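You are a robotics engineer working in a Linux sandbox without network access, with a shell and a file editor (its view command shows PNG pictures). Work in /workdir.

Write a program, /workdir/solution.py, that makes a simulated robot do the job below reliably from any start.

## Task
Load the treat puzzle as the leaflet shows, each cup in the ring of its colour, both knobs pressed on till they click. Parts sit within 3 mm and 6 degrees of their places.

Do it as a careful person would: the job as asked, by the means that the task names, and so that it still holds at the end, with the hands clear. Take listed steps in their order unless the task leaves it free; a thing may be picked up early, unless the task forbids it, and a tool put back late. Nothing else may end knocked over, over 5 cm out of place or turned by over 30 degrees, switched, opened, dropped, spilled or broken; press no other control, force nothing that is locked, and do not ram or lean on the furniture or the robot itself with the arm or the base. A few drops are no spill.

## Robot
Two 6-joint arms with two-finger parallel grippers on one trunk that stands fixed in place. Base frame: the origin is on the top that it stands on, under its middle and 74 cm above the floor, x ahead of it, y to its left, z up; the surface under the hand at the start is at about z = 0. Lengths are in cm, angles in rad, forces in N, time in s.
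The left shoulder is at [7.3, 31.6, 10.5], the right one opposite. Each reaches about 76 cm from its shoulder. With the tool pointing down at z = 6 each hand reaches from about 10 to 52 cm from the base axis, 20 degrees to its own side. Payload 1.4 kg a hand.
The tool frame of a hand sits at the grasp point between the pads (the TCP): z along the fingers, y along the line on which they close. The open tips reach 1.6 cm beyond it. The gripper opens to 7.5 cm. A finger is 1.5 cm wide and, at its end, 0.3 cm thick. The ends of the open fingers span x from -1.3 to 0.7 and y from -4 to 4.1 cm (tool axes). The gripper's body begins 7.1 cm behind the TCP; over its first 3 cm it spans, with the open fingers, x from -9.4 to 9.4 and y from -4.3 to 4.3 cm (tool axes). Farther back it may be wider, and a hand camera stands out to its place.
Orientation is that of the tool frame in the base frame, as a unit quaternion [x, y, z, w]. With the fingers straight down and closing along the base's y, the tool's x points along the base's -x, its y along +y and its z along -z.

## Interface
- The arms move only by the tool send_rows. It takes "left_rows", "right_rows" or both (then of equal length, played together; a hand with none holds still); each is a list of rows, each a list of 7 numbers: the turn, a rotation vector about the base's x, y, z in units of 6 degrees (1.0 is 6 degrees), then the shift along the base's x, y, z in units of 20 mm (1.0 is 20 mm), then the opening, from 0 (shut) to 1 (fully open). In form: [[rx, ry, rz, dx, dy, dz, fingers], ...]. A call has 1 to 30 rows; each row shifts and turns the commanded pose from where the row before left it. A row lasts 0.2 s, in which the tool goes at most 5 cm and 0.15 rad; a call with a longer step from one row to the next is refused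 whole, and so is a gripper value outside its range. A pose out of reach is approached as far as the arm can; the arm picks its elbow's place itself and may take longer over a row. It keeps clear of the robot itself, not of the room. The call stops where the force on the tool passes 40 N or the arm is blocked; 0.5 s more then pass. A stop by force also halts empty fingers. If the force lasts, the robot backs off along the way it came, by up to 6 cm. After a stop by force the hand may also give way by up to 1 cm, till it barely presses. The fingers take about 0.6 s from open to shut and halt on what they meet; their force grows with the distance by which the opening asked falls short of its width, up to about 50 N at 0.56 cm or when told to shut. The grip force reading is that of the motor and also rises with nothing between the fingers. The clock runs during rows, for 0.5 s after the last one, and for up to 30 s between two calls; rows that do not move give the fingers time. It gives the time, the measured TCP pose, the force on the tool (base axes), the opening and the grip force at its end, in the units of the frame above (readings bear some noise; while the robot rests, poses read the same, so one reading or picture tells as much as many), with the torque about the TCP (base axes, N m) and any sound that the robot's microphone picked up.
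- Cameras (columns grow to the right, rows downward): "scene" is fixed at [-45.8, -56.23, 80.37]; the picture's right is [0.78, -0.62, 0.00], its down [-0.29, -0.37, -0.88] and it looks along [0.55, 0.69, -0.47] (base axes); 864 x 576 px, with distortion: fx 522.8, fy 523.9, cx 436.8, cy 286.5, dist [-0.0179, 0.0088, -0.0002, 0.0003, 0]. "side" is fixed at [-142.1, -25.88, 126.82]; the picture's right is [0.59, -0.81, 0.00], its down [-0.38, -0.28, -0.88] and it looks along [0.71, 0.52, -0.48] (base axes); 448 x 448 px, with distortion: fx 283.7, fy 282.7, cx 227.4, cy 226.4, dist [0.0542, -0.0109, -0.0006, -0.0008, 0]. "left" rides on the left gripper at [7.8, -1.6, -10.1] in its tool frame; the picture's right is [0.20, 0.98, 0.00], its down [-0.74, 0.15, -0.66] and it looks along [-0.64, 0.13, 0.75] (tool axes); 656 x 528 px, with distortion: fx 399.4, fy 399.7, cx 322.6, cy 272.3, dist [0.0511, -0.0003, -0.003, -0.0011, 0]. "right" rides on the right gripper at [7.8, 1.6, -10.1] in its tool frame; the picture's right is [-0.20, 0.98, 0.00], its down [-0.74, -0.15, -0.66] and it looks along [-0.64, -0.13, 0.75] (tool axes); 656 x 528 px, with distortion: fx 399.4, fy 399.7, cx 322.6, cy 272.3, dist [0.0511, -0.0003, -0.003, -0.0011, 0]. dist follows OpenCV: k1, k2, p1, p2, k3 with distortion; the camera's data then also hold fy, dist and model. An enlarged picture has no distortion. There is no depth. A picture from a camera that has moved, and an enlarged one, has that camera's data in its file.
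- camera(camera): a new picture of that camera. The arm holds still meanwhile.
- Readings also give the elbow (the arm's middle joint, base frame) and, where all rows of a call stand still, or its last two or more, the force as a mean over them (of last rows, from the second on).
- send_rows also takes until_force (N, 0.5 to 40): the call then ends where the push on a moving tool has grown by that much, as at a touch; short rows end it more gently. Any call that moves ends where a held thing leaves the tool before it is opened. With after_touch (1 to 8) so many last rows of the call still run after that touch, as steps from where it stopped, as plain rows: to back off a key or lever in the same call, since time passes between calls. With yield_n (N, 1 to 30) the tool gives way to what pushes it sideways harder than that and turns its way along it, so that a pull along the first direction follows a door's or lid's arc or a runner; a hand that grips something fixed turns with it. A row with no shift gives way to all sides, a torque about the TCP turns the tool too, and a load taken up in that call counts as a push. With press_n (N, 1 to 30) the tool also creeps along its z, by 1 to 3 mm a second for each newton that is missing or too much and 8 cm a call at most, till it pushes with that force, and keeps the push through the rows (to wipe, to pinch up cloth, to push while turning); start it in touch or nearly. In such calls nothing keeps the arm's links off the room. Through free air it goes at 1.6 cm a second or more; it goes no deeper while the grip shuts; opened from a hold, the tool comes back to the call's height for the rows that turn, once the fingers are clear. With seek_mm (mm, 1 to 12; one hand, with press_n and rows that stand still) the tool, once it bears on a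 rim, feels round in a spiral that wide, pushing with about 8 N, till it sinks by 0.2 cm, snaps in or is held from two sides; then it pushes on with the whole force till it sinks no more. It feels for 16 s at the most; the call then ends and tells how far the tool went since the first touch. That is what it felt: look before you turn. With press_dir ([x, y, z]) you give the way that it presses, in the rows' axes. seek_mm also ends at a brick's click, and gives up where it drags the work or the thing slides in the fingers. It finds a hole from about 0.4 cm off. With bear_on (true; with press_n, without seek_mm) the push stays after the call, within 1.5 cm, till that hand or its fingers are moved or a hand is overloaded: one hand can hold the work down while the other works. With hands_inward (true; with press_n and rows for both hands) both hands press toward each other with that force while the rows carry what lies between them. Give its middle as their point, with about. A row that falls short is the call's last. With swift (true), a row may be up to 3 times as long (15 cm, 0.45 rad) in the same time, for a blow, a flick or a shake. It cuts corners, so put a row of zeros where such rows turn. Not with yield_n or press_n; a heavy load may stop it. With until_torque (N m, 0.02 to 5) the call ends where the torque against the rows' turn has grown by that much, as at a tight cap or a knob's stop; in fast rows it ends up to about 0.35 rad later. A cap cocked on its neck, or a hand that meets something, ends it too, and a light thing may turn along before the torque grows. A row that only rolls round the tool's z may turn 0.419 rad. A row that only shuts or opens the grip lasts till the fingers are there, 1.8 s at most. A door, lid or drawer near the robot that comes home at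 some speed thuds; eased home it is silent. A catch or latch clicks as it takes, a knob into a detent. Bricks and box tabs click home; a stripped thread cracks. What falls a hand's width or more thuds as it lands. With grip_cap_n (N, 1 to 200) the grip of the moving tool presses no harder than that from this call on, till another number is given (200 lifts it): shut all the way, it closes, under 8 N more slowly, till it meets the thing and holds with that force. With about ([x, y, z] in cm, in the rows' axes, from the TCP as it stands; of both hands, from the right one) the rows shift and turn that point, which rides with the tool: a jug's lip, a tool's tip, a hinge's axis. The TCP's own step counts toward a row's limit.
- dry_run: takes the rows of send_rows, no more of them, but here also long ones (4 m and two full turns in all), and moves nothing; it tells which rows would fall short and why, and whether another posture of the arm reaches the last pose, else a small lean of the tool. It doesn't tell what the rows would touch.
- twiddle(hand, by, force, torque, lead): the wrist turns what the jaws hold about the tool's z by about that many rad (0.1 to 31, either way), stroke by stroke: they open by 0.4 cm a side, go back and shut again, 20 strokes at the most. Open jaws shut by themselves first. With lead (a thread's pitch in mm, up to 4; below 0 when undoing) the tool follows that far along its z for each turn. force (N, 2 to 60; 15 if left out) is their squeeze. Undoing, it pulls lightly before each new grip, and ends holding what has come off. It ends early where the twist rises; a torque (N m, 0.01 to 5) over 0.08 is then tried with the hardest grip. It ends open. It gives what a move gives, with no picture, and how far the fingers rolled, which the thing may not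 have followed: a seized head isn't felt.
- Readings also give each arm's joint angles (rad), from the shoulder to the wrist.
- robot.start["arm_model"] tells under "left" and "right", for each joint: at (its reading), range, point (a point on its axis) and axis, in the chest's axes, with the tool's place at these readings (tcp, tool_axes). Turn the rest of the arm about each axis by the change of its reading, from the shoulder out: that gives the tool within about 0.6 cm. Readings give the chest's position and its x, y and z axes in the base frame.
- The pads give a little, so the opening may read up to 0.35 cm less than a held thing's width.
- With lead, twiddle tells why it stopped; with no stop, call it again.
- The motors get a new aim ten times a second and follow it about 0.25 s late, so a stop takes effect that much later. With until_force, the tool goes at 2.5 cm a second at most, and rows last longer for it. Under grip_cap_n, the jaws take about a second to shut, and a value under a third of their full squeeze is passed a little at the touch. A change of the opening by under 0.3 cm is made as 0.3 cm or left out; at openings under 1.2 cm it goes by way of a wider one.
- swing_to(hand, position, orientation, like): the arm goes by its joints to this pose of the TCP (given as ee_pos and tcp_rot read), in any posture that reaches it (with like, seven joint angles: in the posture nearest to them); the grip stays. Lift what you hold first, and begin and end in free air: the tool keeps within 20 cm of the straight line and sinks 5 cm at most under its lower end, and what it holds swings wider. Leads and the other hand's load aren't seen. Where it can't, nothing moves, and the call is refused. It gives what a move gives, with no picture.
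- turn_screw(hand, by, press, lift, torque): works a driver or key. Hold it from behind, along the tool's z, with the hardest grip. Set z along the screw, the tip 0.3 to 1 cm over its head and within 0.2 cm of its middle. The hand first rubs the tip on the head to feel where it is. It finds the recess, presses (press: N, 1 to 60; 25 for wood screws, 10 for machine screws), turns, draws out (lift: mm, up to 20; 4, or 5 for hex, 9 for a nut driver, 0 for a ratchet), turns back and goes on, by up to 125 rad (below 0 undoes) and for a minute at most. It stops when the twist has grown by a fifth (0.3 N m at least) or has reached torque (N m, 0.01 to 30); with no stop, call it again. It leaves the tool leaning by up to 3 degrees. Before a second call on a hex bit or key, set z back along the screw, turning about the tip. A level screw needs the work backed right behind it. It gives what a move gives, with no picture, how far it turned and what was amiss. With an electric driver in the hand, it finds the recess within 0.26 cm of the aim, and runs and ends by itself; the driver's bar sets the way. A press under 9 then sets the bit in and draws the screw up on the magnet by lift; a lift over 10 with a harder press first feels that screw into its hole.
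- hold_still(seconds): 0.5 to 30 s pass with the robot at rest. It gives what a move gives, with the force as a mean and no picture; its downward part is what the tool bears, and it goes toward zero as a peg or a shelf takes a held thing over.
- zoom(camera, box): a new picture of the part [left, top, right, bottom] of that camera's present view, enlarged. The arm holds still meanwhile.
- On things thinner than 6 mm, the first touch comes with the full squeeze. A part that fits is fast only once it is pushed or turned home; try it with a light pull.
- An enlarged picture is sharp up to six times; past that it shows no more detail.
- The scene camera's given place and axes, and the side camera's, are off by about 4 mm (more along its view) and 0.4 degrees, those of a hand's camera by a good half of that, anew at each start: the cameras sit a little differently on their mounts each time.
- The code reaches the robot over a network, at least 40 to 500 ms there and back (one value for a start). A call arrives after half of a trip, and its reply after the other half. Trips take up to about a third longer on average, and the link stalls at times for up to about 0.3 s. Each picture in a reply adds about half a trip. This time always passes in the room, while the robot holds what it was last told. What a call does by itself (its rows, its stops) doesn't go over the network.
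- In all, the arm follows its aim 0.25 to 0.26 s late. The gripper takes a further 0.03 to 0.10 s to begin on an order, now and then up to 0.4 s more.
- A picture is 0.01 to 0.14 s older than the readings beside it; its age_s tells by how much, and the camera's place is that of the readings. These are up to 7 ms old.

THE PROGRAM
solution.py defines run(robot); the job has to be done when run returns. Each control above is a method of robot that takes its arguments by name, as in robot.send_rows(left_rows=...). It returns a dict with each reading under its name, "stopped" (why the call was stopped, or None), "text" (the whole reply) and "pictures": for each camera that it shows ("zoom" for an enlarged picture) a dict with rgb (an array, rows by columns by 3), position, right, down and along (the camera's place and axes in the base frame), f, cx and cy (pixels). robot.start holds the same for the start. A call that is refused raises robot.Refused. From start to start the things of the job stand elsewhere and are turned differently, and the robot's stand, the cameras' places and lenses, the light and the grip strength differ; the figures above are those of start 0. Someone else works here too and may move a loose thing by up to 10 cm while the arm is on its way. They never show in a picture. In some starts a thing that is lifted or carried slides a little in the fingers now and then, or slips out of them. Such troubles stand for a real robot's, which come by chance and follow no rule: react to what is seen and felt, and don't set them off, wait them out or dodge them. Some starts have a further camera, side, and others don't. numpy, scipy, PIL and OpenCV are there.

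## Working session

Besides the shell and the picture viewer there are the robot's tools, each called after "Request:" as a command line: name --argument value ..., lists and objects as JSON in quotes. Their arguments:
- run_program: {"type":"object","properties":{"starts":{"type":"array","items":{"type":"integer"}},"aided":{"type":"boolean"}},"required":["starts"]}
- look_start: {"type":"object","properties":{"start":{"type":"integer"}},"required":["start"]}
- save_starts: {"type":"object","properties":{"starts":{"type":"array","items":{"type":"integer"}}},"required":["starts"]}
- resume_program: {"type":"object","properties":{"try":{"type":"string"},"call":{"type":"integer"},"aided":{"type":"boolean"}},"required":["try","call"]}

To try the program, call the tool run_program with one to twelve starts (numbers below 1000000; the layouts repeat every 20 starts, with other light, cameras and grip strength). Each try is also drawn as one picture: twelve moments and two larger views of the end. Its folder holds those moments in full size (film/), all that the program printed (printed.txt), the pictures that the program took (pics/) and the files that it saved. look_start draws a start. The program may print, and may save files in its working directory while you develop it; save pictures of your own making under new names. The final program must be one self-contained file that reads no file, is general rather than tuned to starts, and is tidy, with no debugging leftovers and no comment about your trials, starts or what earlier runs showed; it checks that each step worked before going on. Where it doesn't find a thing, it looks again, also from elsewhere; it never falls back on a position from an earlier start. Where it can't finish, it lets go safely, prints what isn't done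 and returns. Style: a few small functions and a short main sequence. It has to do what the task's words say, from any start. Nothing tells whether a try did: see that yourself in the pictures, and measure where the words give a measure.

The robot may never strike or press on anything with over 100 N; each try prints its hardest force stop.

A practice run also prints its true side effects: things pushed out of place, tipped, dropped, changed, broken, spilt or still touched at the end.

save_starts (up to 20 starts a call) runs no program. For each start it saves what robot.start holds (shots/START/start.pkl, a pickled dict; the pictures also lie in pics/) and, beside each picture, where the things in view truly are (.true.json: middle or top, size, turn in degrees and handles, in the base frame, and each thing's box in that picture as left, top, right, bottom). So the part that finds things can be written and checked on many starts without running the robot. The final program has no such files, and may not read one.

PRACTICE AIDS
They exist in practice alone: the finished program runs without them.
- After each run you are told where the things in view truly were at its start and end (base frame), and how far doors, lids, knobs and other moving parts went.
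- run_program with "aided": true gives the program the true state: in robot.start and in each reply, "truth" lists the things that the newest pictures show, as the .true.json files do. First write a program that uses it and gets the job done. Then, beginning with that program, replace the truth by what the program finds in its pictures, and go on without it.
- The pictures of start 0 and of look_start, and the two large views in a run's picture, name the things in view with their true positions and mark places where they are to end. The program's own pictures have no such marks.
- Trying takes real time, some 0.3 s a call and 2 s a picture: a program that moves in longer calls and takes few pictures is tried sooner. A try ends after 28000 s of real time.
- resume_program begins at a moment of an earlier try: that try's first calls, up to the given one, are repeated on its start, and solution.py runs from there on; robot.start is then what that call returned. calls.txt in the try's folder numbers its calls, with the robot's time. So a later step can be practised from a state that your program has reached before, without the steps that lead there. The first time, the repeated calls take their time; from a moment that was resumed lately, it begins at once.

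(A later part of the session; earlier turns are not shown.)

```bash
cd /workdir; cat src/e_table.py src/f_plan.py
```

```text
# ---------------------------------------------------------------- what lies where

@dataclass(eq=False)
class Thing:
    kind: Kind
    pose: np.ndarray

    @property
    def middle(self):
        return apply(self.pose, self.kind.height / 2 * UP)

    @property
    def lean(self):
        return lean_of(self.pose)

    @property
    def fallen(self):
        return self.lean > 35 * DEG and self.kind is not BONE

    def points(self):
        return apply(self.pose, mesh_of(self.kind))

    def pieces(self):
        """Its points in convex groups."""
        along = mesh_of(self.kind)[:, 0]
        groups = (abs(along) <= BONE_NECK, along >= BONE_NECK, along <= -BONE_NECK)
        return [self.points()[group] for group in groups if group.any()]

    def pillars(self):
        """Upright cylinders (x, y, radius, top) that together cover it."""
        discs = [(0, 0, self.kind.width / 2)]
        if self.kind is BONE:
            discs = ([(x, 0, BONE_SHAFT) for x in range(-8, 9, 2)]
                     + [(x, y, 1.8) for x in (-9.3, 9.3) for y in (-1.6, 1.6)])
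        top = self.points()[:, 2].max()
        return [(*apply(self.pose, (x, y, self.kind.height / 2))[:2], radius, top) for x, y, radius in discs]


def rings(base, colours=RINGS):
    return [Thing(RING, base @ pose((*RINGS[colour], PLATE_TOP))) for colour in colours if colour in RINGS]


def off_ring(view, kind, base):
    """The view without the ring of a cup's own colour, against which its edge does not show."""
    return view.without(rings(base, [kind.colour]))


class Table:
    """What the cameras have shown so far."""

    def __init__(self):
        self.todo = list(STEPS)
        self.base, self.base_lost = None, True
        self.middle = np.array([WORK_FRONT - 10, 0.0, 0.0])
        self.loose, self.vacated = [], []   # parts still to fit, and parts as they stood when taken
        self.failures = []                  # the tool's poses at setbacks
        self.unseen = self.grid(13)         # the places that the present round of searching has left

    def fitted(self, base):
        return [Thing(kind, base @ pose(seat)) for kind, seat in STEPS if (kind, seat) not in self.todo]

    def of_kind(self, kind, near=None, within=2.5):
        return [thing for thing in self.loose
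                if thing.kind is kind and (near is None or apart(thing.middle, near) < within)]

    def stock_of(self, kind):
        """Where to begin looking for such a part."""
        return next((old.middle for old in self.vacated if old.kind is kind), self.middle)

    def grid(self, step):
        """Places all over the work area, apart from those where the robot stands."""
        places = [np.array([x, y, 2.0]) for x in np.arange(50, 0, -step)
                  for y in self.middle[1] + step * np.arange(-(42 // step), 42 // step + 1)]
        return [place for place in places if all(apart(place, foot) > 7 for foot in (*FOOT.values(), 0))]

    def on_base(self, thing):
        return (abs(apply(inv(self.base), thing.middle)[:2]) < PLATE_HALF).all()

    def match_base(self, view, guess, slack, reach):
        """Matches the base as it looks with the parts fitted so far."""
        fitted = self.fitted(np.eye(4))
        pillars = np.reshape([pillar for thing in fitted for pillar in thing.pillars()], (-1, 4))

        def outline(eye):
            covered = any(thing.kind is BONE for thing in fitted)
            return [(colour, points[(seen := in_sight(points, eye, pillars))], tangents[seen])
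                    for colour, points, tangents in base_outline(eye) + (cover_outline(eye) if covered else [])]
        return view.match(outline, guess, slack, reach)

    def note_base(self, arm, view):
        """The base's pose as this picture shows it, or None."""
        if np.sum(view.mask("teal") * view.clear) < 3000:
            return None
        matches = []
        for guess, least in [(guess_base(view), 80)] + [(self.base, 45)] * (self.base is not None):
            match = self.match_base(view, guess, slack(1 if arm.sightings else 3, 3, 1, 1), 45)
            say("   base", match.hits, round(float(match.share), 2))  #DEV
            matches += [match] * int(match.hits > least and match.share > 0.55)
        if not matches:
            return None
        best = max(matches, key=lambda match: match.hits)
        if best.hits > 180 or (best.hits > 110 and not arm.sightings):
            arm.learn_level(best.pose)
        base = view.correct(arm.tool) @ best.pose
        if self.base is None:
            self.middle = base[:3, 3]
            self.unseen = self.grid(13)
        self.base, self.base_lost = pose((*base[:2, 3], 0), turn(heading(base[:, 0]) * UP)), False
        return base

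    def candidates(self, view, base):
        """What looks like a part still to fit, as (match, kind); one may have dropped into the next seat."""
        for thing in [Thing(kind, base @ pose(seat)) for kind, seat in self.todo[:1]] + self.of_kind(BONE):
            match = off_ring(view, thing.kind, base).match(outline_of(thing.kind), thing.pose, slack(3, 3, 1, 1), 32)
            if match.share > 0.55:
                yield match, thing.kind
        for kind in dict(self.todo):
            needed, trusted = kind is self.todo[0][0], off_ring(view, kind, base)
            for match in find_bone(view, needed) if kind is BONE else find_turned(view, trusted, kind, needed):
                yield match, kind

    def loose_in(self, view, base):
        """The parts in a picture that are not fitted yet."""
        seen = []
        for match, kind in sorted(self.candidates(view, base), key=lambda pair: -pair[0].share):
            thing = Thing(kind, match.pose)
            ray = thing.middle - view.camera[:3, 3]
            known = seen + [other for other in self.fitted(base) if other.kind is kind]
            if (match.hits > (50 if kind is BONE else 20 if kind in CUPS and self.on_base(thing) else 36)
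                    and -1.5 < thing.middle[2] < 8 and norm(ray) < 40 and view.fills(thing)
                    and all(norm(np.cross(ray, other.middle - thing.middle)) > 1.1 * norm(ray) for other in known)):
                seen.append(thing)
        return seen

    def check_fitted(self, view, base):
        """Reopens a step whose part has gone, so that what lay under it shows."""
        fitted = self.fitted(base)
        for thing, step in zip(fitted, [step for step in STEPS if step not in self.todo]):
            pixels = view.project(thing.middle + 0.7 * spokes(12))[None]
            under = view.mask("teal") + view.mask("mint") * (thing.kind in CUPS)
            covers = [other for other in fitted if other.middle[2] > thing.middle[2] + 0.4]
            if view.sample(under * view.without(covers).clear, pixels).mean() > 0.8:
                self.todo = sorted([step, *self.todo], key=STEPS.index)
                raise Setback(f"a {thing.kind.name} has left its seat")

    def note(self, arm, view):
        """Takes in all that a picture shows, and gives the base's pose in it, or None."""
        base = self.note_base(arm, view)
        if self.base is None:
            return None
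        if base is not None:
            self.check_fitted(view, base)
        seen = self.loose_in(view, self.base if base is None else base)

        def outdated(old):
            return (any(new.kind is old.kind and (old.kind in (BONE, *CUPS) or apart(new.middle, old.middle) < 2.5)
                        for new in seen)
                    or old.kind is not BONE and view.shows(old.middle))

        self.loose = [old for old in self.loose if not outdated(old)] + seen
        self.unseen = [place for place in self.unseen if not view.shows(place)]
        say("   seen", arm.hand, " ".join(f"{t.kind.name[:4]}{t.pose[:3, 3].round(1)}" + (f"L{t.pose[2, 2]:.2f}" * int(t.pose[2, 2] < .99)) for t in seen))  #DEV
        return base

    def pillars(self, but=None):
        """All that the hand could run into, as upright cylinders (x, y, radius, top)."""
        rim = np.array([(1, 1, 0), (-1, 1, 0), (-1, -1, 0), (1, -1, 0), (1, 1, 0)]) * (np.r_[PLATE_HALF, 0] - 2)
        discs = [(place, 2, PLATE_TOP) for place in polyline("", rim, 40)[1]]
        discs += [((x, 0, 0), POST_RADIUS, POST_TOP) for x in (-POST_X, POST_X)]
        things = self.loose + self.fitted(self.base) + rings(self.base)
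        return np.array([(*apply(self.base, place)[:2], radius, top) for place, radius, top in discs]
                        + [pillar for thing in things if thing is not but for pillar in thing.pillars()])

    def spots_for(self, thing):
        """Free, level poses in which it can be put down: where parts have stood."""
        stood = self.vacated
        if thing.kind is BONE:
            stood = [old for old in (*stood, thing) if old.kind is BONE and not self.on_base(old)][:1]
        spots = [old.pose @ pose((along, 0, 0)) for old in stood[:len(STEPS)]
                 for along in ((-6, -3, 0, 3, 6) if old.kind is BONE else (0,))]
        return [spot for spot in spots
                if clearance(Thing(thing.kind, spot).points(), self.pillars(but=thing)) > 0.7]


# ---------------------------------------------------------------- choosing a grip

@dataclass
class Carry:
    """A way to move a thing: the tool's poses to take it and to put it, as (cost, pose), the best first."""
    thing: Thing
    arm: Arm
    takes: list
    puts: list
    extra: float
    direct: bool = True     # to its seat

    @property
    def take(self):
        return self.takes[0][1]

    @property
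    def put(self):
        return self.puts[0][1]

    @property
    def cost(self):
        return self.takes[0][0] + self.puts[0][0] + self.extra


@cache
def gripper_points(opening):
    """Points all over the fingers and the underside of the gripper's body, in tool axes."""
    points = [(x, y, -7.1) for x in np.linspace(-9.4, 9.4, 15) for y in np.linspace(-4.3, 4.3, 7)]
    for z in np.linspace(-6, TIP, 12):
        edge, thickness = -0.62 - 0.88 * (TIP - z), np.interp(z, FINGER[:3, 2], FINGER[:3, 1])
        points += [(edge + k * (0.7 - edge), side * (opening / 2 + k * thickness), z)
                   for k in np.linspace(0, 1, 6) for side in (-1, 1)]
    return np.array(points)


def clearance(points, pillars):
    aside = norm(points[:, None, :2] - pillars[:, :2], axis=2) - pillars[:, 2]
    return np.maximum(aside, 2 * (points[:, None, 2] - pillars[:, 3])).min()


def awkwardness(arm, tool, kind, pillars):
    """How near a pose comes to the joints' limits, to other things and to unknown ground beyond them."""
    room = min(arm.leeway(tool), arm.leeway(shifted(tool, 4.5 * UP)))
    points = apply(tool, gripper_points(kind.opening))
    if room < 0.04 or points[:, 2].min() < -1.5:
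        return np.inf
    pillars = pillars[norm(pillars[:, :2] - apply(tool, TIP * UP)[:2], axis=1) > 1]
    ahead = (points[:, 0] - 0.6 * points[:, 2]).max() - max(pillars[:, 0].max(), tool[0, 3], WORK_FRONT)
    return (10 * max(1.2 - clearance(points, pillars), 0) ** 2 + 30 * max(0.35 - room, 0) ** 2
            + 0.2 * max(2.5 - arm.shoulder_room(tool), 0) ** 2
            + 0.3 * max(ahead - 1, 0) + 0.15 * abs(joints_at(arm.hand, tool)[5]))


def cheapest_first(options):
    return sorted(options, key=lambda option: option[0])


def rated(table, arm, thing, tools, facing=None):
    """The tool poses that are in reach, as (cost, pose), the best first."""
    options, pillars = [], table.pillars(but=thing)
    for tool in tools:
        cost = awkwardness(arm, tool, thing.kind, pillars)
        cost += sum(apart(old[:3, 3], tool[:3, 3]) < 3 and norm(turn_between(old, tool)) < 0.3
                    for old in table.failures)
        if facing is not None:
            cost += 0.04 * (facing - tool[:3, 3])[:2] @ tool[:2, 0]
        if cost < np.inf:
            options.append((cost, tool))
    return cheapest_first(options)


def all_round(frame, grip, kind):
    return [frame @ pose(rotation=turn(spin * DEG * UP)) @ grip for spin in range(0, 360, 180 if kind is BONE else 15)]


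def pads_at(place, bearing, tilt):
    return pose(place, hand_turn(bearing, tilt)) @ pose((PAD - TIP) * UP)


def less_rolled(thing):
    """The pose to plan a grip by: the wrist follows a bone that leans on its edge only part of the way."""
    if thing.kind is not BONE or abs(thing.pose[2, 1]) < 0.4:
        return thing.pose
    roll = turn((-24 * DEG * np.sign(thing.pose[2, 1]), 0, 0))
    return pose(thing.middle, thing.pose[:3, :3] @ roll) @ pose(-BONE_TOP / 2 * UP)


def carries(table, arms, thing, goal):
    """The ways to take a standing thing to a goal."""
    kind, tilts = thing.kind, np.array([0, -8, -16, -24, -31, 8, 16]) * DEG
    offsets = (-3.7, -5.2, 0, 3) if kind is BONE else (0,)      # at the first, the camera sees both holes
    for arm, tilt, offset in product(arms, tilts, offsets):
        grip = pads_at((offset, 0, kind.tips + PAD + 0.55 * abs(tilt)), 0, tilt)
        takes = rated(table, arm, thing, all_round(less_rolled(thing), grip, kind))
        puts = takes and rated(table, arm, thing, all_round(goal, grip, kind), table.base[:3, 3])
        if puts:
            yield Carry(thing, arm, takes, puts, 10 * tilt ** 2 + 0.1 * abs(offset - offsets[0]))


def tipped_puts(table, arm, thing, take, tilt):
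    """The rated poses to put a fallen thing down with the hand at another tilt: on its foot, or on its side."""
    put = pads_at((0, 0, 0), 0, tilt)
    tipped = Thing(thing.kind, put @ inv(take) @ thing.pose)
    put, lean = shifted(put, -tipped.points()[:, 2].min() * UP), tipped.lean / DEG
    if not (lean < 35 or 85 < lean < 112):
        return []
    tools = [tool for spot in table.spots_for(thing) for tool in all_round(spot, put, thing.kind)[::2]]
    if tipped.fallen:       # the wrist can lean over its top end only if that does not point away from the arm
        tools = [tool for tool in tools
                 if (tool @ inv(take) @ thing.pose)[:2, 2] @ (tool[:3, 3] - FOOT[arm.hand])[:2] < (5 if tilt else -15)]
    extra = 6 + abs(lean - min(thing.lean / DEG, 100)) / 15 if tipped.fallen else (lean / 18) ** 2
    return [(cost + extra, tool) for cost, tool in rated(table, arm, thing, tools)]


def rightings(table, arms, thing):
    """The ways to tip a fallen thing back: the hand takes it leaning one way and puts it leaning the other."""
    tilts = np.array([0, -0.5, 0.5, -0.8, 0.8, -1, 1]) * (45 if thing.kind in CUPS else 37) * DEG
    skews = np.arange(-90, 90, 15) if thing.lean > 170 * DEG else (0, -20, 20)
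    for arm, side, tilt in product(arms, (0, np.pi), tilts):
        def grip(skew):
            return pads_at(thing.middle + 0.1 * UP, heading(thing.pose[:, 2]) + side + skew * DEG, tilt)

        takes = [(cost + 1.5 * bool(skew), tool)
                 for skew in skews for cost, tool in rated(table, arm, thing, [grip(skew)])]
        for other in tilts[tilts * tilt <= 0]:
            if takes and (puts := tipped_puts(table, arm, thing, grip(0), other)):
                yield Carry(thing, arm, cheapest_first(takes), puts, tilt ** 2 + other ** 2, direct=False)
```

```bash
cd /workdir; cat src/g_look.py src/h_steps.py
```

```text
# ---------------------------------------------------------------- looking round

class Stuck(Exception):
    """The job cannot be finished."""


class Bench:
    """Both arms and what they know of the table."""

    def __init__(self, robot):
        self.arms, self.table = {hand: Arm(robot, hand) for hand in FOOT}, Table()
        self.arm = self.arms["left"]        # the one at work

    def rest(self, hand):
        arm, bearing = self.arms[hand], np.sign(FOOT[hand][1]) * 35 * DEG
        tool = pose(FOOT[hand] + turn(bearing * UP) @ (22, 0, LOOKOUT_HEIGHT), hand_turn(bearing))
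        if norm((tool - arm.tool)[:3, 3]) > 3:
            arm.travel(tool)

    def use(self, hand):
        """Gives an arm, with the other one out of its way."""
        self.rest("left" if hand == "right" else "right")
        self.arm = self.arms[hand]
        return self.arm


def lookouts(table, arm, place, aside):
    """Poses over the work area from which a hand's camera sees a place."""
    for distance, angle, tilt in product((4, 12, 20), (0, 0.6, -0.6, 1.2, -1.2), (0, -15 * DEG)):
        bearing = heading(place - FOOT[arm.hand]) + aside + angle
        spot = (*place[:2], LOOKOUT_HEIGHT) - turn(bearing * UP) @ (distance, 0, 0)
        tool = pose(spot, hand_turn(bearing, tilt))
        if (13 < spot[0] < WORK_FRONT and abs(spot - table.middle)[1] < 36 and apart(spot, FOOT[arm.hand]) > 17
                and (distance > 4 or not tilt) and arm.leeway(tool) > 0.06):
            yield tool


def look_at(bench, place, aside=0.0, hands=tuple(FOOT)):
    for hand in sorted(hands, key=lambda hand: apart(place, FOOT[hand])):
        for tool in islice(lookouts(bench.table, bench.arms[hand], place, aside), 5):
            arm = bench.use(hand)
            if arm.can_pass(tool):
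                arm.travel(tool, OPEN)
                say("LOOK", hand, place[:2], tool[:2, 3])  #DEV
                bench.table.note(arm, view := arm.look())
                return view


def search(bench, name, found, near):
    """Looks over the table from near to far, and again from other sides, till found() holds."""
    table, asides = bench.table, [0.0, 0.0, -1.0, 1.0]
    while not found():
        if not table.unseen:
            table.unseen, asides = table.grid(6), asides[1:]
            if not asides:
                raise Stuck(f"no {name} found")
        place = table.unseen.pop(np.argmin([apart(place, near) for place in table.unseen]))
        look_at(bench, place, asides[0])


def find_base(bench):
    """Finds the base, and shows it to each hand so that both know which way is level."""
    table = bench.table
    search(bench, "base", lambda: not table.base_lost, table.middle)
    for hand, aside in product(FOOT, (0, 0.4, -0.4)):
        if not bench.arms[hand].sightings:
            look_at(bench, table.base[:3, 3], aside, [hand])


def inspect(bench):
    """Looks at every fitted part, so that one that has gone is noticed."""
    places = [thing.middle for thing in bench.table.fitted(bench.table.base)] + [bench.table.base[:3, 3]]
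    while places:
        if view := look_at(bench, places.pop()):
            places = [place for place in places if not view.shows(place)]


# ---------------------------------------------------------------- taking and putting down

def drawn_back(tool):
    """The pose from which the camera has a good view of a grip."""
    return lifted(tool @ pose(-6.5 * UP))


def beyond(tool, depth):
    """A pose that much deeper, with room for the cameras to shift it toward the robot."""
    return shifted(tool, (-0.5, 0, 0)) @ pose(depth * UP)


def choose(bench, options):
    """The best carry that an arm can really go, or None. Poses that are blocked are struck off."""
    while options := [carry for carry in options if carry.takes and carry.puts]:
        carry = min(options, key=lambda carry: carry.cost)
        arm, depth = bench.use(carry.arm.hand), PRESS_DEPTH if carry.thing.kind is KNOB else 0.6
        if not arm.can_pass(drawn_back(carry.take), carry.take, beyond(carry.take, 0.3)):
            del carry.takes[0]
        elif not arm.can_pass(lifted(carry.take), lifted(carry.put), beyond(carry.put, depth)):
            del carry.puts[0]
        else:
            return carry


def relays(bench, thing, goal):
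    """The ways to put a thing down where it can be taken on to its goal."""
    table, arms = bench.table, bench.arms.values()
    for spot in [spot for spot in table.spots_for(thing) if apart(spot[:3, 3], thing.middle) > 2]:
        if onward := choose(bench, carries(table, arms, Thing(thing.kind, spot), goal)):
            for carry in carries(table, arms, thing, spot):
                yield replace(carry, extra=carry.extra + onward.cost + 1, direct=False)


def plan(bench, kind, seat):
    """The best carry for a step: straight to the seat, or else to where the part can be taken better."""
    table, arms, goal = bench.table, bench.arms.values(), bench.table.base @ pose(seat)
    things = [thing for thing in table.of_kind(kind) if table.on_base(thing)] or table.of_kind(kind)
    options = [carry for thing in things if not thing.fallen for carry in carries(table, arms, thing, goal)]
    if (best := choose(bench, options)) and best.cost < 3:
        return best
    for thing in things:
        options += rightings(table, arms, thing) if thing.fallen else relays(bench, thing, goal)
    if best := choose(bench, options):
        return best
    table.loose = [thing for thing in table.loose if thing not in things]
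    raise Setback(f"no way to take the {kind.name}")


def spun_like(frame, like, kind):
    """The same pose of a part, turned about its own axis till its y runs as the other's does."""
    spin = heading(frame[:3, :3].T @ like[:3, 1]) - np.pi / 2
    return frame @ pose(rotation=turn((np.round(spin / np.pi) * np.pi if kind is BONE else spin) * UP))


def hover(table, arm, thing, tool):
    """Goes over a thing and looks at it again, as it may have been moved."""
    arm.travel(drawn_back(tool), thing.kind.opening)
    table.note(arm, arm.look())
    if thing in table.loose:
        table.loose.remove(thing)
    near = table.of_kind(thing.kind, thing.middle, within=4)
    if not near:
        raise Setback(f"the {thing.kind.name} is not where it was seen")
    return min(near, key=lambda other: apart(other.middle, thing.middle))


def close_in(table, arm, thing, grip):
    """Brings the open fingers down round a thing, measuring it again on the way."""
    kind, closing = thing.kind, (thing.pose @ grip)[:3, 1]
    for height in (kind.height - kind.tips + 0.9, 0.3):
        arm.settle(shifted(thing.pose @ grip, height * (UP - closing[2] * closing)), within=0.15)
        match = off_ring(arm.look(), kind, table.base).match(outline_of(kind), thing.pose, slack(0.5, 1, 0.4, 0.4))
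        say("   pick", 10 * (match.pose - thing.pose)[:3, 3], match.hits, round(match.share, 2))  #DEV
        if match.share < 0.45:
            raise Setback(f"the {kind.name} has moved")
        thing.pose = match.pose
    arm.settle(thing.pose @ grip, within=0.1, tries=2)


def take(table, arm, thing, tool):
    """Grips a thing as planned, and lifts it a little."""
    kind, grip = thing.kind, inv(spun_like(thing.pose, tool, thing.kind)) @ tool
    planned = awkwardness(arm, tool, kind, table.pillars(but=thing))
    thing = hover(table, arm, thing, tool)
    thing.pose = spun_like(thing.pose, tool, kind)
    if (awkwardness(arm, thing.pose @ grip, kind, table.pillars(but=thing)) > planned + 3
            or norm(turn_between(tool, thing.pose @ grip)) > 15 * DEG or not arm.can_pass(thing.pose @ grip)):
        raise Setback(f"the {kind.name} needs another grip")
    close_in(table, arm, thing, grip)
    say("   open", 10 * (arm.tool - thing.pose @ grip)[:3, 3], arm.gap)  #DEV
    arm.shut(kind.squeeze)
    say("   shut", 10 * (arm.tool - thing.pose @ grip)[:3, 3], arm.gap)  #DEV
    if abs(arm.gap - kind.width) > 0.6:
        raise Setback(f"the fingers missed the {kind.name}")
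    held = inv(arm.tool) @ thing.pose
    if arm.gap < kind.width + 0.3:      # the pads have squared it
        held = pose(held[:3, 3] * (1, 0, 1), turn(swing(held[:3, 1], np.eye(3)[1])) @ held[:3, :3])
    arm.held, arm.parking = Thing(kind, held), arm.tool
    table.loose.remove(thing)
    if thing.lean < 4 * DEG and not table.on_base(thing):
        table.vacated.append(thing)
    arm.move(shifted(arm.tool, UP), pace=0.2)


def put_down(arm):
    """Lowers the held part till it stands: at its parking place, or as near to it as the arm gets."""
    with suppress(Setback):
        arm.travel(arm.parking)
        for height in (4.5, 0.8):
            arm.settle(shifted(arm.parking, height * UP), within=0.3)
    if arm.held:
        with suppress(Setback):
            arm.lower(shifted(arm.tool, (TIP - arm.tool[2, 3]) * UP))


def let_go(arm):
    arm.open(arm.gap + 1.1)
    arm.move(lifted(arm.tool), pace=0.3)
    arm.open(OPEN)


# ---------------------------------------------------------------- fitting a part

def in_hand(arm):
    if not arm.held:
        raise Setback("the part has slipped")
    return Thing(arm.held.kind, arm.tool @ arm.held.pose)


def survey(table, arm, seat):
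    """From over the seat, measures how the part lies in the fingers, and gives the base's pose."""
    view, part, expected = arm.look(), in_hand(arm), apply(table.base, seat)
    kept = view.match(outline_of(part.kind), part.pose, slack(0.3, 0.5, 0.05, 0.05), 5)
    slid = view.match(outline_of(part.kind), part.pose, np.array([DEG, 8 * DEG, DEG, 0.5, 0.05, 0.7]), 32)
    best = slid if slid.share > 0.5 and slid.hits > 1.4 * kept.hits + 3 else kept
    say("   held", 10 * (inv(part.pose) @ best.pose)[:3, 3], turn_vector((inv(part.pose) @ best.pose)[:3, :3]) / DEG, kept.hits, slid.hits, round(best.share, 2), "SLID" * (best is slid))  #DEV
    if best.share < 0.3:
        raise Setback(f"the {part.kind.name} has turned in the fingers")
    arm.held.pose = inv(view.tool) @ best.pose
    base = table.note(arm, view.without([in_hand(arm)]))
    table.base_lost = base is None
    if table.base_lost or apart(apply(base, seat), expected) > 4.5:
        raise Setback("the base is not where it was seen")
    if table.of_kind(part.kind, apply(base, seat)):
        raise Setback(f"a {part.kind.name} is in the way")
    return base


def sight(table, view, base, part, doubt=1):
    """The base's pose in a picture from close by."""
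    match = table.match_base(view.without([part]), base, doubt * slack(0.5, 0.7, 0.3, 0.3), 20)
    say("   sight", match.hits, round(match.share, 2), 10 * (match.pose - base)[:3, 3])  #DEV
    if match.hits < 25 or match.share < 0.4:
        raise Setback("the base has moved")
    return match.pose


def offset(part, goal):
    """The part's pose in the frame of its goal."""
    return inv(spun_like(goal, part.pose, part.kind)) @ part.pose


def tool_for(arm, goal):
    """The tool's pose that brings the held part to the goal."""
    return spun_like(goal, arm.tool, arm.held.kind) @ inv(arm.held.pose)


def line_up(table, arm, base, seat):
    """Brings the held part right over its seat, just clear of the rim or post."""
    over = pose(seat + (arm.held.kind.entry + 0.3) * UP)
    arm.settle(tool_for(arm, base @ pose((*seat[:2], POST_TOP + 0.6))), within=0.5)
    arm.settle(tool_for(arm, base @ shifted(over, 0.3 * UP)), within=0.15)
    for attempt in range(8):
        base = sight(table, arm.look(), base, in_hand(arm))
        truth_check(in_hand(arm), base)  #DEV
        miss = offset(in_hand(arm), base @ over)[:3, 3]
        say("   miss", 10 * miss)  #DEV
        if norm(miss * (1, 1, 0.2)) < 0.08 + 0.01 * attempt:
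            return base
        arm.settle(tool_for(arm, base @ over), within=0.06)
    raise Setback(f"the {arm.held.kind.name} does not line up")


def insert(table, arm, base, seat):
    """Lowers the lined-up part into its seat, and tells whether it is home."""
    kind, goal = arm.held.kind, base @ pose(seat)
    arm.clicked = False
    arm.lower(tool_for(arm, goal))
    if kind.profile is not TREAT_PROFILE and offset(in_hand(arm), goal)[2, 3] > 0.6 * kind.entry:
        arm.press([10], seek_mm=5)
    if kind is KNOB:
        arm.press([12, 16, 20, 24, 27, 30, 30, 30])
        return arm.clicked
    miss = offset(in_hand(arm), sight(table, arm.look(), base, in_hand(arm)) @ pose(seat))[:3, 3]
    say("   seated?", 10 * miss)  #DEV
    return norm(miss[:2]) < 0.3 and miss[2] < min(0.8 * kind.entry, 0.4)


def confirm(table, arm, kind, seat):
    """Sees that the part has stayed in its seat."""
    view = arm.look()
    base = sight(table, view, table.base, Thing(kind, table.base @ pose(seat)), 3)
    match = off_ring(view, kind, base).match(outline_of(kind), base @ pose(seat), slack(0.5, 1, 0.3, 0.03), 8)
    say("RESULT", kind.name, 10 * (inv(base @ pose(seat)) @ match.pose)[:3, 3], match.hits, round(match.share, 2))  #DEV
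    truth_check(Thing(kind, match.pose), base)  #DEV
    part = Thing(kind, match.pose)
    if match.share < 0.4 or not view.fills(part) or norm(offset(part, base @ pose(seat))[:2, 3]) > 0.4:
        raise Setback(f"the {kind.name} has not stayed in its seat")


def fit(table, arm, seat, tool):
    kind = arm.held.kind
    for _ in range(2):
        arm.travel(tool)
        base = line_up(table, arm, survey(table, arm, seat), seat)
        if insert(table, arm, base, seat):
            with suppress(Setback):
                let_go(arm)
            return None if kind is KNOB else confirm(table, arm, kind, seat)
    raise Setback(f"the {kind.name} does not go in")


# ---------------------------------------------------------------- the job

def clear_hand(arm):
    """Puts back what the hand still holds, and lifts it clear."""
    if arm.held:
        put_down(arm)
    let_go(arm)


def recover(bench):
    """Empties the hand, and looks at how things lie now."""
    clear_hand(bench.arm)
    bench.table.unseen = bench.table.grid(13)
    bench.table.note(bench.arm, bench.arm.look())


def advance(bench, kind, seat, near):
    """Finds a step's part and moves it: into its seat, or else to where it can be taken better."""
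    table = bench.table
    if table.base_lost:
        find_base(bench)
    search(bench, kind.name, lambda: table.of_kind(kind), table.stock_of(kind) if near is None else near)
    carry = plan(bench, kind, seat)
    say("PLAN", kind.name, carry.direct, carry.arm.hand, round(carry.cost, 1), "tilt", round(np.arcsin(carry.take[2, 0]) / DEG), carry.take[:3, 3], round(heading(-carry.take[:, 0]) / DEG), carry.put[:3, 3], round(heading(-carry.put[:, 0]) / DEG), "tilt", round(np.arcsin(carry.put[2, 0]) / DEG))  #DEV
    arm = bench.use(carry.arm.hand)
    take(table, arm, carry.thing, carry.take)
    if not carry.direct:
        arm.parking = carry.put
        return
    fit(table, arm, seat, carry.put)
    table.todo.remove((kind, seat))
    if not table.todo or table.todo[0][0] is BONE:
        inspect(bench)


def load(bench):
    """Works through the leaflet, and tries a step again after a setback."""
    table, tries = bench.table, Counter()
    while table.todo:
        step = kind, seat = table.todo[0]
        if (again := tries[step]) == ATTEMPTS:
            raise Stuck(f"the {kind.name} could not be fitted")
        tries[step] += 1
        try:
            if again:
                recover(bench)
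            advance(bench, kind, seat, bench.arm.tool[:3, 3] if again else None)
        except (Setback, bench.arm.robot.Refused) as setback:
            say("SETBACK", setback)  #DEV
            print(f"Trying again: {setback}")
            table.failures.append(bench.arm.tool)


def run(robot):
    robot = _Spy(robot)  #DEV
    bench = Bench(robot)
    try:
        load(bench)
        print("The puzzle is loaded.")
    except Stuck as reason:
        print(f"Stopped: {reason}. Not fitted:", ", ".join(kind.name for kind, _ in bench.table.todo))
    for hand, arm in bench.arms.items():
        with suppress(Setback, robot.Refused):
            clear_hand(arm)
            bench.rest(hand)
```

```bash
cd /workdir; ls runs | tail -15; ls runs/034* | head -40; cat dev/h.sh dev/s.sh dev/g.sh dev/f.sh; cat dev/hooks.py; cat dev/rr.py; cat dev/mkres.py; cat dev/build.sh
```

```text
033_start311
033_start312
033_start315
033_start317
033_start319
034_start403
034_start405
034_start407
034_start409
034_start413
034_start414
034_start416
034_start417
034_start418
034_start419
runs/034_start403:
calls.txt
film
film.png
keep.pkl
log.txt
pics
printed.txt
solution.py

runs/034_start405:
calls.txt
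film
film.png
keep.pkl
log.txt
pics
printed.txt
solution.py

runs/034_start407:
calls.txt
film
film.png
keep.pkl
log.txt
pics
printed.txt
solution.py

runs/034_start409:
calls.txt
film
film.png
keep.pkl
log.txt
pics
printed.txt
solution.py

#!/bin/bash
grep -E 'PLAN|SETBACK|shut|held|DROP|RESULT|seated' /workdir/runs/$1/log.txt | sed -E 's/ [0-9]+s / /; s/ +/ /g' | awk -v a=${2:-0} -v b=${3:-99999} '{n=substr($1,2)+0} n>=a&&n<=b' | cut -c1-120
#!/bin/bash
# s.sh RUN pattern before : lines before each matching setback
grep -vE "  lower|  base [0-9]|truth:|DRY|  open" /workdir/runs/$1/log.txt | sed -E 's/ [0-9]+s / /; s/ +/ /g' | grep -B${3:-3} -A${4:-0} "SETBACK.*$2" | cut -c1-160
#!/bin/bash
# g.sh RUN 'DROP bone' nth lines
n=$(grep -n "$2" /workdir/runs/$1/log.txt | sed -n "${3}p" | cut -d: -f1)
tail -n +$n /workdir/runs/$1/log.txt | grep -vE "  lower|  base [0-9]|  sight|truth:|  miss|DRY" | sed -E 's/ [0-9]+s / /; s/ +/ /g' | head -$4 | cut -c1-170
#!/bin/bash
awk -v a=$2 -v b=$3 '{n=substr($1,2)+0; if(n>=a&&n<=b)print}' /workdir/runs/$1/log.txt | cut -c1-200

# ================= dev hooks
import pickle as _pk, time as _time
np.set_printoptions(precision=1,suppress=True,linewidth=200)
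_L=[];_TR={};_T=[0];_N=[0]
def say(*a):
    with open('log.txt','a') as f: print(f'#{_N[0]} {_T[0]:.0f}s',*a,file=f)
class _Spy:
    def __init__(s,r): s._r=r; s.start=r.start; s.Refused=r.Refused; s._tr(r.start)
    def _tr(s,r):
        t=r.get('truth')
        if t: _TR['now']=[x for x in (t['things'] if isinstance(t,dict) else t) if 'yaw' in x]
    def __getattr__(s,n):
        f=getattr(s._r,n)
        def g(**k):
            _N[0]+=1
            try: r=f(**k)
            except s._r.Refused as e: say('REFUSED',n,e); raise
            _T[0]=r.get('t',_T[0]); s._tr(r)
            if n not in('camera','zoom','dry_run'):
                x=[l for l in r['text'].split('\n') if not l.startswith(('t:','left_','right_','chest','left joints','right joints','stops so far'))]
                if x or r['stopped']: say('NOTE',n,[l[:110] for l in x])
            if n=='dry_run' and 'fall short' in r['text']: say('DRY',r['text'][:130])
            return r
        return g
def strain(arm):
    d=(arm.aim-arm.reading)[:3,3]
    if norm(d)>1.5: say('   STRAIN',10*d,arm.force)
_K=[]
def keep(arm):
    _K.append(dict(n=_N[0],hand=arm.hand,tool=arm.tool,mount=arm.mount,gap=arm.gap,truth=_TR.get('now'),held=arm.held and (arm.held.kind.name,arm.held.pose.copy())));_pk.dump(_K,open('keep.pkl','wb'))
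def truth_check(part,base):
    T=_TR.get('now') or []
    b=[t for t in T if t['name']=='puzzle base'];key='hiding' if 'cup' in part.kind.name else part.kind.name
    c=[t for t in T if key in t['name']]
    if b and c:
        B=pose([*b[0]['centre'][:2],0],turn(UP*b[0]['yaw']*DEG));m=apply(inv(base),part.middle)
        t=min(c,key=lambda t:norm(apply(inv(B),t['centre'])-m));say('      truth: est-true mm',10*(m-apply(inv(B),t['centre'])),'tilt',t['tilt'],'base',b[0]['centre'][:2],b[0]['yaw'])

Table.done=property(lambda s:STEPS.index(s.todo[0]) if s.todo else 14,lambda s,v:setattr(s,'todo',list(STEPS[v:])))
def find(v,t,k): return find_bone(v,True) if k is BONE else find_turned(v,t,k,True)
from util import *
import os
def runviews(d):
    if not os.path.isdir(f'/workdir/runs/{d}/pics'): return pickle.load(open(f'/workdir/kept/{d}/k.pkl','rb'))
    d='/workdir/runs/'+d
    K=pickle.load(open(d+'/keep.pkl','rb'));fs=[f for f in sorted(glob.glob(d+'/pics/*.png'),key=lambda f:int(os.path.basename(f).split('_')[0])) if not os.path.basename(f).startswith('000')]
    fs=[f for f in fs if f.endswith(('left.png','right.png'))]
    if K[0]['n']<0: fs=fs[len(fs)-len(K):]
    for k,f in zip(K,fs): k['f']=f
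    return {k['n']:k for k in K if 'f' in k}
@cache
def casts(d,h):
    W=[];fs=sorted(glob.glob(d+f'/*_{h}.png'))
    for f in fs[::max(1,len(fs)//9)]:
        a=cv2.imread(f)[:250:3,::3,::-1].reshape(-1,3)/255;p=a[(a.min(1)>.79*a.max(1))&(a.max(1)>.4)]
        if len(p)>100: w=np.median(p,0);W.append(w/w.mean())
    return W
def view(k): return View(load(k['f']),k['tool'],k['mount'],list(casts(os.path.dirname(k['f']),k['hand'])),k['gap'])
def kind(n): return [k for k in KINDS if k.name==n][0]
"""usage: mkres.py LAYOUT DONE END -> dev/x_res.py (a run() that goes on from a resumed moment)"""
from t3 import *
import sys
s,done,end=map(int,sys.argv[1:4]);tb=layout(s);ks=KINDS[:KINDS.index(STEPS[done][0])+1]
V=[(KINDS.index(t.kind),t.pose.round(3).tolist()) for k in ks for t in tb.of_kind(k) if k not in CUPS or len(sys.argv)>4]
open('x_res.py','w').write(f'''

def run(robot):
    robot=_Spy(robot)
    for h in FOOT:
        r=robot.send_rows(**{{h+'_rows':[[0,0,0,0,0,0,1]]*4}})
    robot.start=dict(r,pictures={{h:robot._r.camera(camera=h)['pictures'][h] for h in FOOT}})
    _N[0]+=2;bench=Bench(robot);T=bench.table;T.done={done};T.vacated=[Thing(KINDS[k],np.array(p)) for k,p in {V}]
    for h in FOOT: _K.append(dict(n=-1-len(_K),hand=h,tool=bench.arms[h].tool,mount=bench.arms[h].mount,gap=7.5,truth=None,held=None))
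    try:
        global advance
        _adv=advance
        def advance(b,k,s,n):
            if T.done>={end}: raise Stuck('ok, end of test')
            _adv(b,k,s,n)
        load(bench)
        print('ok')
    except Stuck as e: print('STUCK',e)
''')
#!/bin/bash
# usage: build.sh [extra files...]  -> solution.py ; without extras: final build
cd /workdir
if [ $# = 0 ]; then cat src/[a-y]_*.py | grep -v '#DEV$' > solution.py; else cat src/[a-y]_*.py "$@" > solution.py; fi
python3 -m py_compile solution.py
```

```bash
cd /workdir/dev; ls ../runs/034_start416/pics | wc -l; ./h.sh 034_start416 0 700 | head -150
```

```text
722
#19 PLAN liver treat True left 0.6 tilt -8 [31.1 20.7 3.1] -15 [34.1 -1.6 4.1] -30 tilt -8
#28 shut [-0.4 0.8 -2.2] 2.39
#32 held [ 0.7 -0.1 -0.4] [-0. 0.1 0. ] 34 36 0.97 
#61 seated? [-0.5 -0.2 1.4]
#65 RESULT liver treat [0.3 0.1 0.2] 57 0.79
#67 PLAN liver treat True left 0.2 tilt -8 [28.7 29.9 3.2] 0 [30.2 -0.4 4.1] -45 tilt -8
#77 shut [-0.7 -0. -1.2] 2.44
#81 held [ 0.2 0.2 -0.2] [-0. 0. -0.] 26 26 0.69 
#88 seated? [ 0. -0. 0.8]
#92 RESULT liver treat [-0.1 0.4 0.2] 51 0.71
#94 PLAN liver treat True left 0.1 tilt -8 [40.8 24. 3.4] -15 [25.9 0.7 4.1] -45 tilt -8
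#106 shut [-0.9 -0.4 0.5] 2.42
#110 held [-1.2 0.4 -1.5] [-0. 0. 0.] 27 29 0.62 
#122 seated? [-1. -0.2 2.8]
#126 RESULT liver treat [-1. 1.3 0. ] 54 0.75
#128 PLAN mint treat True left 0.2 tilt -8 [29.6 25.1 3.1] -15 [36.4 4.6 4.1] -75 tilt -8
#137 shut [-0.5 0.1 -1.7] 2.46
#141 held [ 0.7 -0.1 -0.4] [-0. 0.1 0. ] 36 37 0.97 
#163 seated? [ 0.1 -0.6 1. ]
#167 RESULT mint treat [0.9 0.6 0.2] 52 0.73
#169 PLAN mint treat True left -0.2 tilt 0 [36.5 19.9 3. ] -15 [27.5 7. 4. ] -60 tilt 0
#180 shut [-0.7 0. -0.3] 2.39
#184 held [ 0.5 -0.5 -0.3] [-0. 0. -0.] 30 33 0.86 
#197 seated? [-1.4 -0.5 0.9]
#201 RESULT mint treat [ 0.7 -0.8 0.1] 53 0.74
#203 PLAN mint treat True left 1.2 tilt 8 [37. 35.8 3.3] -60 [32.9 -8.1 4.1] 60 tilt 8
#215 shut [-1.1 -0.2 -1.8] 2.42
#219 held [ 1. -0.2 0.1] [-0. 0. 0.] 30 32 0.91 
#230 seated? [-0.3 -0.9 1. ]
#234 RESULT mint treat [-0.9 1. 0. ] 62 0.86
#239 PLAN mint treat True left 0.2 tilt 0 [23.4 27.6 3.1] 0 [24.2 -5.9 4. ] 45 tilt 0
#248 shut [-0.8 0.5 -1.2] 2.42
#250 NOTE send_rows ['stopped in row 5 (left hand): the held thing left the tool; the commanded pose is now the measured
#251 SETBACK the mint treat has slipped
#257 PLAN mint treat True left 0.2 tilt -8 [23.1 27.7 3.1] 15 [24. -5.8 4.1] -30 tilt -8
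#266 shut [-0.3 -0.1 -1.2] 2.48
#270 held [0.2 0.2 0.3] [-0. 0. 0.] 2 3 0.08 
#270 SETBACK the mint treat has turned in the fingers
#271 NOTE send_rows ['stopped in row 1 (left hand): the held thing left the tool; the commanded pose is now the measured
#279 PLAN mint treat True right -0.1 tilt -6 [24. -6. 4.5] 60 [24.1 -6. 4.1] 45 tilt -8
#290 shut [-0.7 -0.4 -0.2] 3.42
#290 SETBACK the fingers missed the mint treat
#294 SETBACK a mint treat has left its seat
#300 PLAN mint treat True right 0.1 tilt -8 [24.2 -7. 4.7] 30 [33.4 -9.2 4.1] 90 tilt -8
#309 shut [-0.2 -0.8 -0.9] 2.23
#313 held [ 6.2 -0.5 -5.6] [ 0.5 -8.6 0. ] 21 34 0.97 SLID
#323 seated? [0.1 0.2 0.6]
#327 RESULT mint treat [-2.1 0.2 -0.1] 63 0.88
#336 PLAN mint treat False right 8.8 tilt 30 [ 30.1 -22.7 2.6] 86 [30.8 20.1 2.7] 45 tilt -38
#338 SETBACK the mint treat needs another grip
#344 PLAN mint treat False right 13.2 tilt 0 [ 29.6 -23.1 3.9] 85 [31.1 20.1 3.2] 75 tilt -30
#346 SETBACK the mint treat needs another grip
#352 PLAN mint treat False right 60.6 tilt 37 [ 29.6 -23.4 2.8] -93 [30.8 20.1 2.7] 45 tilt -38
#361 SETBACK something is in the hand's way
#367 PLAN mint treat False right 16.9 tilt 18 [ 30.2 -21.1 3.5] 72 [29.7 24.2 2.8] 75 tilt -38
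#369 SETBACK the mint treat needs another grip
#375 PLAN mint treat False right 46.7 tilt 37 [ 29.6 -22.9 3.5] -107 [30.8 20.1 2.7] 45 tilt -38
#384 SETBACK something is in the hand's way
#390 PLAN mint treat False right 33.9 tilt 30 [ 30.3 -21.9 3.4] -95 [30.8 20.1 2.8] 45 tilt -38
#400 SETBACK something is in the hand's way
#406 PLAN mint treat False right 33.9 tilt 30 [ 30.2 -21.5 2.9] -93 [30.8 20.1 2.8] 45 tilt -38
#418 SETBACK something is in the hand's way
#424 PLAN mint treat False right 31.3 tilt 30 [ 30.2 -21.4 3.1] -95 [30.8 20.1 2.7] 45 tilt -38
#434 SETBACK something is in the hand's way
#440 PLAN mint treat False right 36.6 tilt 18 [ 30.4 -20.8 3.7] -98 [30.8 20.1 2.9] 45 tilt -38
#452 shut [0.3 1.7 2.6] 3.91
#452 SETBACK the fingers missed the mint treat
#458 PLAN mint treat False right 38.3 tilt 37 [ 30.3 -21.1 3.1] -97 [29.7 24.2 2.6] 75 tilt -38
#460 SETBACK the mint treat needs another grip
#467 PLAN mint treat False left 8.3 tilt -37 [ 30.6 -19.7 3.5] -99 [29.7 24.2 2.6] -105 tilt 38
#469 SETBACK the mint treat needs another grip
#475 PLAN mint treat False left 8.8 tilt -37 [ 30.4 -19.8 3.5] -97 [29.7 24.2 2.6] -105 tilt 38
#477 SETBACK the mint treat needs another grip
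#484 PLAN mint treat False right 37.5 tilt 18 [ 30.3 -21. 3.6] -97 [30.8 20.1 2.9] 45 tilt -38
#497 shut [-0.6 3.3 3. ] 3.99
#497 SETBACK the fingers missed the mint treat
#503 PLAN mint treat False right 39.4 tilt 37 [ 30.4 -21.1 3.1] -97 [29.7 24.2 2.6] 75 tilt -38
#505 SETBACK the mint treat needs another grip
#512 PLAN mint treat False left 9.6 tilt -37 [ 30.6 -19.7 3.5] -97 [29.7 24.2 2.6] -105 tilt 38
#514 SETBACK the mint treat needs another grip
#520 PLAN mint treat False left 9.3 tilt -37 [ 30.4 -19.8 3.5] -97 [29.7 24.2 2.6] -105 tilt 38
#522 SETBACK the mint treat needs another grip
#528 PLAN mint treat False left 8.7 tilt -37 [ 30.4 -19.8 3.5] -97 [29.7 24.2 2.6] -105 tilt 38
#530 SETBACK the mint treat needs another grip
#536 PLAN mint treat False left 8.7 tilt -37 [ 30.4 -19.8 3.5] -97 [29.7 24.2 2.5] -105 tilt 38
#538 SETBACK the mint treat needs another grip
#544 PLAN mint treat False left 9.9 tilt -37 [ 30.4 -19.8 3.4] -97 [29.7 24.2 2.6] -105 tilt 38
#553 shut [ 0. 0.3 -1.3] 2.42
#572 PLAN mint treat True left 0.3 tilt -8 [29.1 25.3 3. ] -15 [25. -5.9 4.1] -60 tilt -8
#582 shut [-0.8 0.2 -2.6] 2.48
#586 held [ 0.8 0.1 -0.2] [-0. 0.1 0. ] 35 37 1.0 
#604 seated? [-0.2 -0.7 2.3]
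#608 RESULT mint treat [ 0.3 -0.1 0.1] 60 0.84
#622 PLAN bone True right 1.0 tilt -9 [ 37.9 -29.6 3.9] -84 [29.9 -0.9 4.4] -14 tilt -8
#631 shut [-0. 0.4 -1.5] 4.58
#635 held [-0.4 -0.2 -0.1] [-0.1 -0. -0.3] 81 79 0.93 
#662 seated? [1.3 0.3 3.5]
#666 RESULT bone [-3.5 0.1 0.7] 70 0.57
#668 PLAN red cup True right 1.4 tilt -17 [ 29.4 -39.1 4.1] -15 [36.5 3.9 4.6] 45 tilt -16
#679 shut [ 1.1 -1.1 0.1] 4.6
#683 held [ 0.2 -0.2 0.3] [-0.1 0. -0. ] 41 40 0.84 
```

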